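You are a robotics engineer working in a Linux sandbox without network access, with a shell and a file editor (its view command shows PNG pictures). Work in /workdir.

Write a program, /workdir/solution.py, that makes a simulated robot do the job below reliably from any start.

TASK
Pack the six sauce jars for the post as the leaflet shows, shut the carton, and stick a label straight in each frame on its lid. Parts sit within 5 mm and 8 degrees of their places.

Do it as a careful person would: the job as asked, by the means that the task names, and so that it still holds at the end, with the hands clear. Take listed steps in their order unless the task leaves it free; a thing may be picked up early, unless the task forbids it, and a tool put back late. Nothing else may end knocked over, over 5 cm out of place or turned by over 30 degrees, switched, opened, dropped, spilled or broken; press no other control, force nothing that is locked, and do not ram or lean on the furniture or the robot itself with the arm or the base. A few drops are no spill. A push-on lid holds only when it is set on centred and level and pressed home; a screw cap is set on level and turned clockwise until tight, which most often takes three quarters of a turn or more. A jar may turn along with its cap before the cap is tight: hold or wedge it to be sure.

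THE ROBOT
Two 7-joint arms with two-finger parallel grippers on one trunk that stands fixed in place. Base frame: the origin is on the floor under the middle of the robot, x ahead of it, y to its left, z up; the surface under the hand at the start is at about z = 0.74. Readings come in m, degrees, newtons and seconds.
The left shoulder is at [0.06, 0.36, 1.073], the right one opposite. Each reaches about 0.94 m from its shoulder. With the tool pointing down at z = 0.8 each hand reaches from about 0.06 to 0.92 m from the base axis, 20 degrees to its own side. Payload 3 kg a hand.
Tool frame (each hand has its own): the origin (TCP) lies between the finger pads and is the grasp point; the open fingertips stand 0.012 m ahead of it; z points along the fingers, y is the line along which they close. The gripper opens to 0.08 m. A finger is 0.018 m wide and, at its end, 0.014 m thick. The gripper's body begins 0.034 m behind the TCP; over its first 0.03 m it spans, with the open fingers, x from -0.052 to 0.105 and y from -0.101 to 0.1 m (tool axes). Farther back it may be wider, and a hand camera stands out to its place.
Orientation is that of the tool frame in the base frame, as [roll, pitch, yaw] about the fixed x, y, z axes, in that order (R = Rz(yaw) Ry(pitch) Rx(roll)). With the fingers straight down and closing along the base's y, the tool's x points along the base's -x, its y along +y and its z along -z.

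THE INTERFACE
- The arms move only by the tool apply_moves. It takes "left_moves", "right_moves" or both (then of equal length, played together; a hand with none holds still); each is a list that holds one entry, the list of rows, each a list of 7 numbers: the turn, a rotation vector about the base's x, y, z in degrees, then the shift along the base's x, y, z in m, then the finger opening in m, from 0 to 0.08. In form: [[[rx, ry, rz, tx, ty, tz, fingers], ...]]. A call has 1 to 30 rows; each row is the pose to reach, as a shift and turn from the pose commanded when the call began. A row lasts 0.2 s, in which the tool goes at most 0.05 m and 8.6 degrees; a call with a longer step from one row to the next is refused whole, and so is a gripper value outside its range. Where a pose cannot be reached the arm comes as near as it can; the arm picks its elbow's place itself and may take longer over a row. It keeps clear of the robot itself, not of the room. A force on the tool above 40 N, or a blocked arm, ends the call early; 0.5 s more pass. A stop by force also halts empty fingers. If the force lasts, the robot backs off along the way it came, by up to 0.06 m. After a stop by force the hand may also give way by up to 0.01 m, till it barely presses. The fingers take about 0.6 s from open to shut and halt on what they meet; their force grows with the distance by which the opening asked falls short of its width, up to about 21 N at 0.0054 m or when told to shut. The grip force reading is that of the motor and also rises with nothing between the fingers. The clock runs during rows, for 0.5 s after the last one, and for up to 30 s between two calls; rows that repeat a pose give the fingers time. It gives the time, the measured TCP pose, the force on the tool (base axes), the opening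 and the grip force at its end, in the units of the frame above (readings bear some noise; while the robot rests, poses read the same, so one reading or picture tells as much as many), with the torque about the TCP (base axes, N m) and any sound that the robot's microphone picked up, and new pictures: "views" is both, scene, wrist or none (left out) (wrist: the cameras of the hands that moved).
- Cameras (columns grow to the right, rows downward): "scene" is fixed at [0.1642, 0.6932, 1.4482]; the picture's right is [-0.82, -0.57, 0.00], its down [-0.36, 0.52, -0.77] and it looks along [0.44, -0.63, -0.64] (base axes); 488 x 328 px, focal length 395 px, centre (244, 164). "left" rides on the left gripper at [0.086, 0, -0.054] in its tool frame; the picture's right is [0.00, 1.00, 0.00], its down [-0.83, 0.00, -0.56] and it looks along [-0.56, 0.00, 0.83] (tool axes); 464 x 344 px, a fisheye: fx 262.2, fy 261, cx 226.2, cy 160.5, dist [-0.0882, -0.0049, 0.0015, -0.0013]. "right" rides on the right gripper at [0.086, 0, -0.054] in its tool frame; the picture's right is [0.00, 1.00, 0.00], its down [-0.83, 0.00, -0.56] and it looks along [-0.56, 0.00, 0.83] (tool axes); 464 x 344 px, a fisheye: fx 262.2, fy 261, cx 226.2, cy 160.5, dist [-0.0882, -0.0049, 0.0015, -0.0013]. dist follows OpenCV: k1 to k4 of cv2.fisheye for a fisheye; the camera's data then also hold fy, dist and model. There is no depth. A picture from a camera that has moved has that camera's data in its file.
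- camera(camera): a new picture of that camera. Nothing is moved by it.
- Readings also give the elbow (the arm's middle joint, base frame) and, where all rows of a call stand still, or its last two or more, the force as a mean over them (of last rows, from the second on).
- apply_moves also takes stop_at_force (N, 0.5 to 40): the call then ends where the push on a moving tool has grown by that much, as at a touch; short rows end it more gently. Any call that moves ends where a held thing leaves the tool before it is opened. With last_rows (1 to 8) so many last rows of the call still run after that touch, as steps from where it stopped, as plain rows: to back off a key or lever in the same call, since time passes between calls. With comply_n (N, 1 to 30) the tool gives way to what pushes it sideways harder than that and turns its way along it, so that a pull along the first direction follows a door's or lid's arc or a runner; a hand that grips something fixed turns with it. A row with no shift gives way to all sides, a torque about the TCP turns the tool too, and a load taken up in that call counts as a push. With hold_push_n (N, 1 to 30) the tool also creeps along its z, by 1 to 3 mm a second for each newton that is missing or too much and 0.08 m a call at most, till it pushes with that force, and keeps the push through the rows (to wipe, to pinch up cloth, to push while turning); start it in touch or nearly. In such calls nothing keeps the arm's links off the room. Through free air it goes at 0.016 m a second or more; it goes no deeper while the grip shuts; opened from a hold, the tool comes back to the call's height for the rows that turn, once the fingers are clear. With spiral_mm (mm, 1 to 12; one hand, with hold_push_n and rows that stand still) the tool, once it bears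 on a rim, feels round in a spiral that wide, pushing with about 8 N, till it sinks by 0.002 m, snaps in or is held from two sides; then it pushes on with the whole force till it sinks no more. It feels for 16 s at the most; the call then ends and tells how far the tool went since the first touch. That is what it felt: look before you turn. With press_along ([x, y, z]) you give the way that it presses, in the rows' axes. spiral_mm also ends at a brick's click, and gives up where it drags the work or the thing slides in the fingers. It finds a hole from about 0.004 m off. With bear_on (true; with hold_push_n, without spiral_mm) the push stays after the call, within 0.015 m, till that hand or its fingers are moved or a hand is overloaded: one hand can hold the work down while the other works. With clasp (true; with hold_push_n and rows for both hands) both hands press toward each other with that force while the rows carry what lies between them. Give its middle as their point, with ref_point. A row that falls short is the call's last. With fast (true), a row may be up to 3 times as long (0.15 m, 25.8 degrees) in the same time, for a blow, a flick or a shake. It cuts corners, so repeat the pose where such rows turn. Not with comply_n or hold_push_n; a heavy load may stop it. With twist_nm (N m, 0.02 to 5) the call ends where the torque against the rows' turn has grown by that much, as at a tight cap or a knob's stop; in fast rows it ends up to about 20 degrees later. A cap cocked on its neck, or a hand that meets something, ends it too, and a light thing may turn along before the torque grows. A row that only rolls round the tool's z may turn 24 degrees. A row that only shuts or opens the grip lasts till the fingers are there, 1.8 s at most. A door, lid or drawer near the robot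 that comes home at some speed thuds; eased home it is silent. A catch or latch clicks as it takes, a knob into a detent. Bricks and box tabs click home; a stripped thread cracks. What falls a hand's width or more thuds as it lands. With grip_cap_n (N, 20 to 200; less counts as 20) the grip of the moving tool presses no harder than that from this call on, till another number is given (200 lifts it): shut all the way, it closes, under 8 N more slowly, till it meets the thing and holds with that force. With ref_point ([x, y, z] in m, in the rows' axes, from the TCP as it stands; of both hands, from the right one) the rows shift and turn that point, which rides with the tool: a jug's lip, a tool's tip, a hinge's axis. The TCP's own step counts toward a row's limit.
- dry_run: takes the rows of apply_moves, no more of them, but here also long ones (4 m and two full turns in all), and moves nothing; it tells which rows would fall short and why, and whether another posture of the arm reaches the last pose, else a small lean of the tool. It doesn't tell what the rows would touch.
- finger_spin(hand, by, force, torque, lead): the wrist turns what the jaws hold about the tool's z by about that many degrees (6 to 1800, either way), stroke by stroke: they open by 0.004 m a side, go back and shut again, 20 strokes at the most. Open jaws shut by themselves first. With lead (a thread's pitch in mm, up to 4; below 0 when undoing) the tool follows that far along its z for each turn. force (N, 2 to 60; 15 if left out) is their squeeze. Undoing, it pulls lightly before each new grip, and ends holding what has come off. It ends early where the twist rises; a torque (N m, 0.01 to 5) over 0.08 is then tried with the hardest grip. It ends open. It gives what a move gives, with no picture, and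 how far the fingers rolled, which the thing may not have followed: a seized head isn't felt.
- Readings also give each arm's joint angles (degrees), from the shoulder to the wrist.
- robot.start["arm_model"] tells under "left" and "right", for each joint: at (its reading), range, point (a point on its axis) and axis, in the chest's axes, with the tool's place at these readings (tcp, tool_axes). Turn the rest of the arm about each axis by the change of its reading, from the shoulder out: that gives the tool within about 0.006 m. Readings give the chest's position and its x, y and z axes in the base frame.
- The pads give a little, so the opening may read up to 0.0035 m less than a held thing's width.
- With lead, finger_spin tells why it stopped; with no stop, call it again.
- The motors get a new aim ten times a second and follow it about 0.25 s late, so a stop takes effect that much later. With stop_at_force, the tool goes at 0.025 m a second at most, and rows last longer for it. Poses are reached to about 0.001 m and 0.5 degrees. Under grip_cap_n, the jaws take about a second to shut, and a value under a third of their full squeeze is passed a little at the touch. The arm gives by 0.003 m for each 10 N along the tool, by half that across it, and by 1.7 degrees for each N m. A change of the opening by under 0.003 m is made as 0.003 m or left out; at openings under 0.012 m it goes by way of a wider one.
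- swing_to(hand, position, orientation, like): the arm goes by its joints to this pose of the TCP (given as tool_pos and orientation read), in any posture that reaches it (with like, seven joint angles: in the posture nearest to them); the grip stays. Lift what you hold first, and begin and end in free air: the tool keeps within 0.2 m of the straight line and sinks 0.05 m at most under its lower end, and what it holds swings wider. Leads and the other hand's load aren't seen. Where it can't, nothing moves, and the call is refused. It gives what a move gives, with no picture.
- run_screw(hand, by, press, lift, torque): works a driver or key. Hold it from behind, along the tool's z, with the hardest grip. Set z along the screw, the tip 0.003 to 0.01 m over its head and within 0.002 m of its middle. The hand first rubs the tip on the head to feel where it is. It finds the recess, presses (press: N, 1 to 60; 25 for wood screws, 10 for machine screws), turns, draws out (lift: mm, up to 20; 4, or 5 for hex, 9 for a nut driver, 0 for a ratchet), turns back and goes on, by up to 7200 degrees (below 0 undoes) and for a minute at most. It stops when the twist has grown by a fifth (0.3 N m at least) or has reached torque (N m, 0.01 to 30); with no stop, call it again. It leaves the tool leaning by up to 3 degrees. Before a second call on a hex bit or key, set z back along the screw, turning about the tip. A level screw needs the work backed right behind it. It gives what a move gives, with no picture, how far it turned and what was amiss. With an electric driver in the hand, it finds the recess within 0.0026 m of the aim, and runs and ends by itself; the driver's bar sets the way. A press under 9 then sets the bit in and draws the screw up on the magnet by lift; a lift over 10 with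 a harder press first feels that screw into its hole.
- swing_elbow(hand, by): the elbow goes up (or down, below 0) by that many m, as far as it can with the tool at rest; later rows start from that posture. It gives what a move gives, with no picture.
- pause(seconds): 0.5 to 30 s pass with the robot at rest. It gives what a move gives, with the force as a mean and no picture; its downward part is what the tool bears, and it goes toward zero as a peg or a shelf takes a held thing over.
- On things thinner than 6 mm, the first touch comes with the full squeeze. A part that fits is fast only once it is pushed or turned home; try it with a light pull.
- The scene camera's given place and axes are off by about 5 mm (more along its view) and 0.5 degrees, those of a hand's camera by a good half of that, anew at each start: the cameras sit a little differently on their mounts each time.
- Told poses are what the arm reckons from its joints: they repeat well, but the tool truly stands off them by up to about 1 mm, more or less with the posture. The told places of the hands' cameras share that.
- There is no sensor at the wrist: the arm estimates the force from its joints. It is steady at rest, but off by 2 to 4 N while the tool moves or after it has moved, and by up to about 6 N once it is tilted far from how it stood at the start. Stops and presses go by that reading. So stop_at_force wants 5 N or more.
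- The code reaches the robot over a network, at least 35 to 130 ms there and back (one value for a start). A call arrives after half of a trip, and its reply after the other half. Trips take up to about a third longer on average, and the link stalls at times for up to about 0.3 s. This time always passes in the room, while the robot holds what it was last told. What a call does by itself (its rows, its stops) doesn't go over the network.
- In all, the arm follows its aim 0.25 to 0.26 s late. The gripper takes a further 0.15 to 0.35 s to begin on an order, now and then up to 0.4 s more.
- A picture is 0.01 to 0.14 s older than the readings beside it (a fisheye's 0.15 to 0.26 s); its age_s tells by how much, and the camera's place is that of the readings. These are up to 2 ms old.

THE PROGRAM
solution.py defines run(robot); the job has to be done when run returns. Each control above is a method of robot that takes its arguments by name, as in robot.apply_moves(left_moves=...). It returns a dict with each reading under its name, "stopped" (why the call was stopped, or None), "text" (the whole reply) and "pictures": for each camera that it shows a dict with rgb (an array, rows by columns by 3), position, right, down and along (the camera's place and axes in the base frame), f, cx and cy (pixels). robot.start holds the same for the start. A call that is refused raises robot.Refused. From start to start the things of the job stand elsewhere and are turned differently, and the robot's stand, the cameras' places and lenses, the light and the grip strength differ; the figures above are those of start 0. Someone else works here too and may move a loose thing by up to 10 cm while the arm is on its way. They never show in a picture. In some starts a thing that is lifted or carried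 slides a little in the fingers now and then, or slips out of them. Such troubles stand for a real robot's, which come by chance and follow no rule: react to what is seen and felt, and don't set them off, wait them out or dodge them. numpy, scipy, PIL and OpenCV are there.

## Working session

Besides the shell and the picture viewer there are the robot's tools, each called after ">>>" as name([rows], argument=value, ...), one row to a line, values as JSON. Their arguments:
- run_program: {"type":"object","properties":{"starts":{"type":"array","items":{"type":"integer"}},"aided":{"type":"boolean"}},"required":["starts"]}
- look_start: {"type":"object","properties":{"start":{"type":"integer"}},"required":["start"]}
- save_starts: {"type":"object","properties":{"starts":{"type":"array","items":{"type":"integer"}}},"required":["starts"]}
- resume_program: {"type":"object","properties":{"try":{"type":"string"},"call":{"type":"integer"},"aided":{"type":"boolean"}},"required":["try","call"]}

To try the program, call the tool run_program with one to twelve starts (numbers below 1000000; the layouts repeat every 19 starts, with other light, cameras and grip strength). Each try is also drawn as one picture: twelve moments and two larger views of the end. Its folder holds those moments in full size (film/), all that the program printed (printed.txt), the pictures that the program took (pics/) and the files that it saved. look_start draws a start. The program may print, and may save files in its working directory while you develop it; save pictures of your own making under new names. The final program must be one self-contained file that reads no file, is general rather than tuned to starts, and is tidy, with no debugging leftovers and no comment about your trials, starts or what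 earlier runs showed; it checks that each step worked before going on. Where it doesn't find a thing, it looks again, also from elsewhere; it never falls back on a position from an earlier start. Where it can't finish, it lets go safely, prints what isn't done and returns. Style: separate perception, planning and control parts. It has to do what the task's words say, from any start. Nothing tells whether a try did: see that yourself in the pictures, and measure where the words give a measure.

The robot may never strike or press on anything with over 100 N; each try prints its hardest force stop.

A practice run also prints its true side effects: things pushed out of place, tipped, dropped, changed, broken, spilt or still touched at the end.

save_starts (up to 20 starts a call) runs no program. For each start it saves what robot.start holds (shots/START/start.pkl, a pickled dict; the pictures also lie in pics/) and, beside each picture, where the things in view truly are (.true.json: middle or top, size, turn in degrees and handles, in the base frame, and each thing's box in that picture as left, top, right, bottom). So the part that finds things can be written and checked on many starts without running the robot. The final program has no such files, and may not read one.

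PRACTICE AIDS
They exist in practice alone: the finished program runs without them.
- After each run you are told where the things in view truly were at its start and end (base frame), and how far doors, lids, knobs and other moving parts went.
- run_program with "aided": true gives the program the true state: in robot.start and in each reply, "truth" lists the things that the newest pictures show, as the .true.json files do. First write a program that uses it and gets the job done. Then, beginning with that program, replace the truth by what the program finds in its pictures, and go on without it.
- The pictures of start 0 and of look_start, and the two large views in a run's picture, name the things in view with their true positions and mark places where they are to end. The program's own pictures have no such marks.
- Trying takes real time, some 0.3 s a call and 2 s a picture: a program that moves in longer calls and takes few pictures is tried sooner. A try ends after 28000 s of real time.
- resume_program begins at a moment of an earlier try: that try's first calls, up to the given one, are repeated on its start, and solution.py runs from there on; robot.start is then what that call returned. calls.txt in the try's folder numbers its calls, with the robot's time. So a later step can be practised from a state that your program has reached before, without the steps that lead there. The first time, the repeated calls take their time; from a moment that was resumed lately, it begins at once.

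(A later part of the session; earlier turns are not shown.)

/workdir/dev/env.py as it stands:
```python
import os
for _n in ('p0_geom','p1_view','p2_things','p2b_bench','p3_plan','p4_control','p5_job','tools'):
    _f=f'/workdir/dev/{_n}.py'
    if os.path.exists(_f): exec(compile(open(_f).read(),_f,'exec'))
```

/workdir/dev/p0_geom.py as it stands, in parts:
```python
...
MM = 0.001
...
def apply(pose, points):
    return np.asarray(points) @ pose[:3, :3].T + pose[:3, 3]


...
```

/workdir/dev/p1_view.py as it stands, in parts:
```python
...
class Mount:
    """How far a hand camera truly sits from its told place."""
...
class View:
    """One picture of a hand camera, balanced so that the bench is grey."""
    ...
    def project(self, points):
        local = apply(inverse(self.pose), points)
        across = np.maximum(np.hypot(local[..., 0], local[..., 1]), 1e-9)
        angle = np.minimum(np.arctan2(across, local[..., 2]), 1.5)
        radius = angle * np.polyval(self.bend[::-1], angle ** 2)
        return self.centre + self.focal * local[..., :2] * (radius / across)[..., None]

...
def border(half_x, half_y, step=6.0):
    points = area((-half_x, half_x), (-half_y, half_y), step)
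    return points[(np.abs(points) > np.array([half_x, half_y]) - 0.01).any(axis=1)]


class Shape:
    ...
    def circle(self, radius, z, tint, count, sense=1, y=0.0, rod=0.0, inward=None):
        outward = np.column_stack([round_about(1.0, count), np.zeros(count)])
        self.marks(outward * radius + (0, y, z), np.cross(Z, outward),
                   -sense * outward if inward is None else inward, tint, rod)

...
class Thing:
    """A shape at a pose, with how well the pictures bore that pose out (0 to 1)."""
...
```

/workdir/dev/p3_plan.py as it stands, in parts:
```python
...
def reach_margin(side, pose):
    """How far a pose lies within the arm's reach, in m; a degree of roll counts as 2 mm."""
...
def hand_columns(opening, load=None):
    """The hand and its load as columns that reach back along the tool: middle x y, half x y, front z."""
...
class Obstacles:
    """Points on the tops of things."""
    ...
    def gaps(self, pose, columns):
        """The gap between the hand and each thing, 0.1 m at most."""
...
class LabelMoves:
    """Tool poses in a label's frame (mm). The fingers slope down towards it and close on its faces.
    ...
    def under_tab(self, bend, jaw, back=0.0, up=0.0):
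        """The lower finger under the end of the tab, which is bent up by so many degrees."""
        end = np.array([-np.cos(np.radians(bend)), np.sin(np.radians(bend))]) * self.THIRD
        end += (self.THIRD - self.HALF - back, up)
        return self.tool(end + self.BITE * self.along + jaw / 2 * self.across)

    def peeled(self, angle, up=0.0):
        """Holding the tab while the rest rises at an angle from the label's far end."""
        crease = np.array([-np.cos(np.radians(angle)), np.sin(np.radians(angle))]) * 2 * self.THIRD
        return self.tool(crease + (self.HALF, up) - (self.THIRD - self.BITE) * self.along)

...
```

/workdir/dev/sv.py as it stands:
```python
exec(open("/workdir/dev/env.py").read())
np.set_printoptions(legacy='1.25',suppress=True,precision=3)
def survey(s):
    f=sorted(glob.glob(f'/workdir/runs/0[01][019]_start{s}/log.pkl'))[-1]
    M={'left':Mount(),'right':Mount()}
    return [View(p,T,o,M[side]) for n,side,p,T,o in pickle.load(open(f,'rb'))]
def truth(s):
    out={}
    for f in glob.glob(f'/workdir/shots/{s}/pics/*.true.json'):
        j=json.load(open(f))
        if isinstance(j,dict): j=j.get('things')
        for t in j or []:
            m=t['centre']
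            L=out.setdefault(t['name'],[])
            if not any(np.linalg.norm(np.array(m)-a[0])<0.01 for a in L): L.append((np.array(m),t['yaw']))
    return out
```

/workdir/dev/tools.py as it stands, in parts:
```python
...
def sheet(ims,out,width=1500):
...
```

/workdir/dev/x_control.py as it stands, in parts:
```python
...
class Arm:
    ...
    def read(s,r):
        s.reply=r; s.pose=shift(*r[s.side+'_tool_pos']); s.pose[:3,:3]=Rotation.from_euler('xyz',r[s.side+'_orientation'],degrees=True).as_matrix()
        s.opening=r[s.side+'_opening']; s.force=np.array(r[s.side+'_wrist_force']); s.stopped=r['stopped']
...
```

```bash
cd /workdir; cat > /tmp/q.py <<'E'
exec(open('dev/sv.py').read())
W={**pickle.load(open('tmp/world0.pkl','rb')),**pickle.load(open('tmp/world10.pkl','rb'))}
for s in range(19):
    lab=W[s]['fragile label'][0]; O=Obstacles([Thing(LEAFLET,W[s]['leaflet'][0])]); out=[]
    for sl in (60,50):
        m=LabelMoves('left',sl)
        for p in (lab@m.under_tab(0,44,14),lab@m.under_tab(0,44,0),lab@m.peeled(sl,0)):
            cols=hand_columns(0.044)
            g=[O.gaps(p,cols[[i]]).min()/MM for i in (0,7,8)]
            out.append('%3.0f %3.0f %3.0f r%3.0f'%(*g,reach_margin('left',p)/MM))
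    print(s,' | '.join(out))
E
python3 /tmp/q.py; python3 - <<'E'
import pickle,numpy as np
st=pickle.load(open('/workdir/shots/0/start.pkl','rb'))
print(st['arm_model']['left'])
import json,glob
for s in range(19):
    z=[]
    for f in glob.glob(f'/workdir/shots/{s}/pics/*scene*.true.json'):
        j=json.load(open(f)); j=j.get('things') if isinstance(j,dict) else j
        z=[(t['name'][:5],t['centre'][2]) for t in j if t['name'] in('jar carton','foam pad')]
    st=pickle.load(open(f'/workdir/shots/{s}/start.pkl','rb'))
    print(s,z,st['left_tool_pos'],st['right_tool_pos'],st['left_orientation'],st.get('chest position'))
E
```

```text
0  45  36  59 r167 |  45  25  52 r153 |  43  34  60 r141 |  45  44  81 r182 |  45  35  72 r169 |  44  46  81 r167
1  42  22  22 r 25 |  42  22  14 r 11 |  42  21  22 r -3 |  42  22  39 r 42 |  42  22  30 r 28 |  42  21  41 r 25
2  52  85 100 r119 |  45  77 100 r106 |  53  85 100 r 93 |  74  97 100 r135 |  63  88 100 r122 |  74  98 100 r120
3  79  60  68 r164 |  79  59  59 r151 |  83  63  67 r138 |  79  61  87 r180 |  78  60  79 r166 |  82  64  88 r165
4  55  39  43 r118 |  53  41  42 r107 |  63  49  52 r 96 |  51  39  47 r134 |  49  41  45 r123 |  57  47  54 r120
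5  84 100 100 r124 |  79 100 100 r126 |  80 100 100 r129 | 100 100 100 r120 |  96 100 100 r122 | 100 100 100 r124
6  39  31  56 r168 |  39  22  46 r155 |  38  30  54 r144 |  39  39  76 r184 |  39  30  67 r171 |  39  40  77 r169
7 100 100 100 r192 | 100 100 100 r189 | 100 100 100 r177 | 100 100 100 r191 | 100 100 100 r192 | 100 100 100 r192
8  37  22  39 r 44 |  35  20  33 r 32 |  46  31  41 r 18 |  39  28  55 r 61 |  36  22  47 r 48 |  45  33  57 r 45
9 100 100  95 r120 |  96 100  85 r121 |  85  89  89 r124 | 100 100 100 r116 |  98 100 100 r118 |  89  91 100 r119
10  26  10  21 r101 |  25   9  15 r 88 |  33  17  22 r 76 |  26  11  35 r118 |  23   9  28 r105 |  31  17  37 r102
11  77  70  75 r103 |  76  68  65 r 89 |  70  61  71 r 76 |  78  69  95 r119 |  77  68  86 r106 |  71  63  96 r103
12  43  29  40 r 71 |  40  27  38 r 61 |  54  40  50 r 52 |  41  29  46 r 84 |  37  25  43 r 75 |  49  38  54 r 74
13   3  -4  -9 r 66 |   3  -2 -11 r 54 |  12   5  -2 r 42 |   0  -6  -0 r 82 |   3  -4  -8 r 71 |   8   1   2 r 68
14  44  42  68 r202 |  44  35  58 r189 |  42  42  66 r176 |  44  52  88 r217 |  44  42  79 r204 |  42  54  89 r203
15  28  20  37 r117 |  27  19  27 r103 |  21  12  34 r 89 |  30  21  57 r133 |  28  20  46 r119 |  23  21  57 r116
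16  48  27  14 r117 |  48  27  12 r104 |  49  28  13 r 90 |  48  27  30 r133 |  48  27  21 r120 |  48  28  31 r117
17 100  98 100 r225 | 100  97 100 r225 | 100 100 100 r219 | 100 100 100 r226 | 100  99 100 r226 | 100 100 100 r225
18  74  54  60 r 96 |  73  53  54 r 83 |  76  56  61 r 69 |  74  55  81 r113 |  73  53  72 r 99 |  76  57  81 r 96
{'at': [20.69, 4.33, 4.81, 111.13, -0.41, 64.5, 25.82], 'range': [[-164.0, 164.0], [-99.0, 99.0], [-164.0, 164.0], [6.0, 174.0], [-164.0, 164.0], [-33.0, 179.0], [-209.0, 119.0]], 'point': [[0.06, 0.36, 0.0], [0.06, 0.36, 0.0], [0.0823, 0.3516, 0.3151], [0.1566, 0.3161, 0.3089], [0.5013, 0.1511, 0.2184], [0.5013, 0.1511, 0.2184], [0.5807, 0.113, 0.1114]], 'axis': [[0.0, 0.0, -1.0], [0.3533, 0.9355, 0.0], [-0.0706, 0.0267, -0.9971], [0.4304, 0.9026, -0.0063], [-0.8139, 0.3911, 0.4297], [0.4331, 0.9013, 0.0001], [-0.0008, 0.0003, 1.0]], 'slides': [False, False, False, False, False, False, False], 'tcp': [0.5808, 0.1129, 0.0114], 'tool_axes': [[-1.0, -0.0027, -0.0008], [-0.0027, 1.0, -0.0003], [0.0008, -0.0003, -1.0]]}
0 [('jar c', 0.763), ('foam ', 0.745)] [0.5806, 0.1134, 1.0845] [0.5071, -0.3388, 0.9861] [-180.0, 0.0, -179.8] [-0.0002, 0.0001, 1.0731]
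1 [('jar c', 0.763), ('foam ', 0.745)] [0.6262, 0.219, 1.0569] [0.5648, -0.2894, 1.0603] [180.0, 0.0, -180.0] [-0.0001, 0.0001, 1.0731]
2 [('jar c', 0.763), ('foam ', 0.745)] [0.6207, 0.2368, 0.9954] [0.5406, -0.219, 1.0632] [-180.0, 0.0, 180.0] [0.0, -0.0, 1.0731]
3 [('jar c', 0.763), ('foam ', 0.745)] [0.4862, 0.2264, 1.081] [0.6307, -0.2325, 0.9878] [180.0, 0.0, -179.9] [0.0001, -0.0, 1.0728]
4 [('jar c', 0.763), ('foam ', 0.745)] [0.6129, 0.1447, 0.9845] [0.4697, -0.2344, 1.0349] [180.0, 0.0, 180.0] [0.0, -0.0, 1.0729]
5 [('jar c', 0.763), ('foam ', 0.745)] [0.6074, 0.2378, 0.9859] [0.6063, -0.2424, 1.0583] [180.0, 0.0, -179.9] [0.0001, -0.0001, 1.0731]
6 [('jar c', 0.763), ('foam ', 0.745)] [0.616, 0.0329, 1.0282] [0.5186, -0.4647, 1.0437] [-180.0, 0.1, -180.0] [0.0001, 0.0001, 1.073]
7 [('jar c', 0.763), ('foam ', 0.745)] [0.4701, 0.313, 1.0778] [0.5827, -0.1545, 1.0192] [180.0, -0.1, 179.9] [0.0, -0.0, 1.0729]
8 [('jar c', 0.763), ('foam ', 0.745)] [0.5475, 0.2336, 1.0569] [0.5326, -0.196, 1.053] [-180.0, 0.0, -179.9] [-0.0001, 0.0, 1.073]
9 [('jar c', 0.763), ('foam ', 0.745)] [0.4317, 0.3006, 0.9938] [0.5387, -0.1918, 1.0208] [-180.0, -0.1, -179.9] [0.0, -0.0002, 1.0729]
10 [('jar c', 0.763), ('foam ', 0.745)] [0.5113, 0.2164, 0.9995] [0.4873, -0.2772, 1.0638] [180.0, -0.1, 180.0] [-0.0001, 0.0001, 1.073]
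11 [('jar c', 0.763), ('foam ', 0.745)] [0.6484, 0.1206, 0.9826] [0.4694, -0.2835, 1.0756] [-180.0, 0.0, 179.9] [-0.0001, -0.0, 1.073]
12 [('jar c', 0.763), ('foam ', 0.745)] [0.6523, 0.1354, 1.0675] [0.5072, -0.2953, 0.9864] [-180.0, 0.0, 180.0] [-0.0001, -0.0, 1.0731]
13 [('jar c', 0.763), ('foam ', 0.745)] [0.5359, 0.1802, 1.06] [0.4915, -0.2301, 1.0593] [-180.0, 0.0, 180.0] [0.0, -0.0, 1.073]
14 [('jar c', 0.763), ('foam ', 0.745)] [0.4065, 0.0571, 1.0895] [0.6037, -0.3431, 1.031] [180.0, 0.0, -180.0] [0.0, -0.0, 1.0731]
15 [('jar c', 0.763), ('foam ', 0.745)] [0.499, 0.2124, 1.0108] [0.6437, -0.2429, 1.0579] [-180.0, 0.0, 179.9] [-0.0, 0.0003, 1.0729]
16 [('jar c', 0.763), ('foam ', 0.745)] [0.5171, 0.1975, 1.0056] [0.509, -0.1927, 1.0907] [179.9, -0.1, 179.9] [0.0, -0.0, 1.0731]
17 [('jar c', 0.763), ('foam ', 0.745)] [0.4046, 0.0691, 1.0831] [0.438, -0.3059, 1.0097] [-180.0, 0.0, 180.0] [-0.0, 0.0001, 1.0729]
18 [('jar c', 0.763), ('foam ', 0.745)] [0.6206, 0.2632, 1.05] [0.5365, -0.2732, 0.9995] [-180.0, 0.0, -179.9] [-0.0001, -0.0001, 1.0731]
```

```bash
cd /workdir; cat dev/show.py; python3 - <<'E'
import pickle,glob
for r in ('006','007','008'):
    L=pickle.load(open(glob.glob(f'/workdir/runs/{r}_start0/log.pkl')[0],'rb'))
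    print(r,[(i,n,s[0]) for i,(n,s,*_) in enumerate(L)])
E
```

```text
import sys,pickle,cv2,numpy as np
run=sys.argv[1]; cols=int(sys.argv[2]); sc=float(sys.argv[3]); names=sys.argv[4:]
L=pickle.load(open(run+'/log.pkl','rb')); ims=[]
for i,e in enumerate(L):
    if any((n==e[0]) or (n.isdigit() and int(n)==i) or (n.endswith('*') and e[0].startswith(n[:-1])) or ('-' in n and n.replace('-','').isdigit() and int(n.split('-')[0])<=i<=int(n.split('-')[1])) for n in names):
        im=e[2]['rgb'][::-1,::-1,::-1].astype(np.float32); im=im*min(2.2,235/np.percentile(im,99.5))
        im=cv2.resize(np.clip(im,0,255).astype(np.uint8),(int(464*sc),int(344*sc)),interpolation=cv2.INTER_CUBIC if sc>=1 else cv2.INTER_AREA)
        cv2.putText(im,f'{i} {e[0]} {e[1][0]}',(5,16),0,0.55,(0,255,255),2); ims.append(im)
while len(ims)%cols: ims.append(np.zeros_like(ims[0]))
cv2.imwrite('tmp/a.png',np.vstack([np.hstack(ims[r:r+cols]) for r in range(0,len(ims),cols)]))
006 [(0, 'pre', 'l'), (1, 'in', 'l'), (2, 'half', 'l'), (3, 'shut', 'l'), (4, 'up1', 'l'), (5, 'up2', 'l'), (6, 'up3', 'l'), (7, 'up4', 'l')]
007 [(0, 'hover', 'r'), (1, 'hover', 'l'), (2, 'touch', 'r'), (3, 'low1', 'r'), (4, 'low2', 'r'), (5, 'low2', 'l'), (6, 'open', 'r'), (7, 'open', 'l'), (8, 'back', 'r'), (9, 'back', 'l'), (10, 'away', 'r'), (11, 'a_in', 'l'), (12, 'a_1', 'l'), (13, 'a_2', 'l'), (14, 'a_shut', 'l'), (15, 'a_up', 'l')]
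008 [(0, 'low', 'r'), (1, 'pressed', 'r'), (2, 'pressed', 'l'), (3, 'open', 'r'), (4, 'open', 'l'), (5, 'back1', 'r'), (6, 'back1', 'l'), (7, 'back2', 'r'), (8, 'away', 'r'), (9, 'away', 'l'), (10, 'p0', 'r'), (11, 'p27', 'r'), (12, 'p-27', 'r'), (13, 'done', 'r'), (14, 'a_in', 'l'), (15, 'a_in', 'r'), (16, 'a_1', 'l'), (17, 'a_2', 'l'), (18, 'a_shut', 'l'), (19, 'a_shut', 'r'), (20, 'a_up', 'l'), (21, 'a_up', 'r')]
```

```bash
cd /workdir; python3 - <<'E'
exec(open('dev/sv.py').read())
L=pickle.load(open('runs/007_start0/log.pkl','rb')); L2=pickle.load(open('runs/008_start0/log.pkl','rb'))
ims=[]
for LL,ri,li in ((L,0,1),(L2,1,2),(L2,15,14),(L2,21,20)):
    n,s,p,T,o=LL[ri]; v=View(p,T,o,Mount()); TL,ol=LL[li][3],LL[li][4]
    im=np.clip(v.rgb*110,0,255).astype(np.uint8)[...,::-1]; im=cv2.resize(im,None,fx=2,fy=2,interpolation=cv2.INTER_CUBIC)
    for c,col in zip(hand_columns(ol)[[0,7]],((0,255,0),(0,255,255))):
        P=np.c_[border(c[2]/MM,c[3]/MM,3)*MM+c[:2],np.full(len(border(c[2]/MM,c[3]/MM,3)),c[4])]
        for q in v.project(apply(TL,P)): cv2.circle(im,tuple(np.rint(q*2).astype(int)),1,col,-1)
    ims.append(im[::-1,::-1].copy())
sheet(ims,'tmp/a.png',1900)
E
```

```text
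(no output)
```

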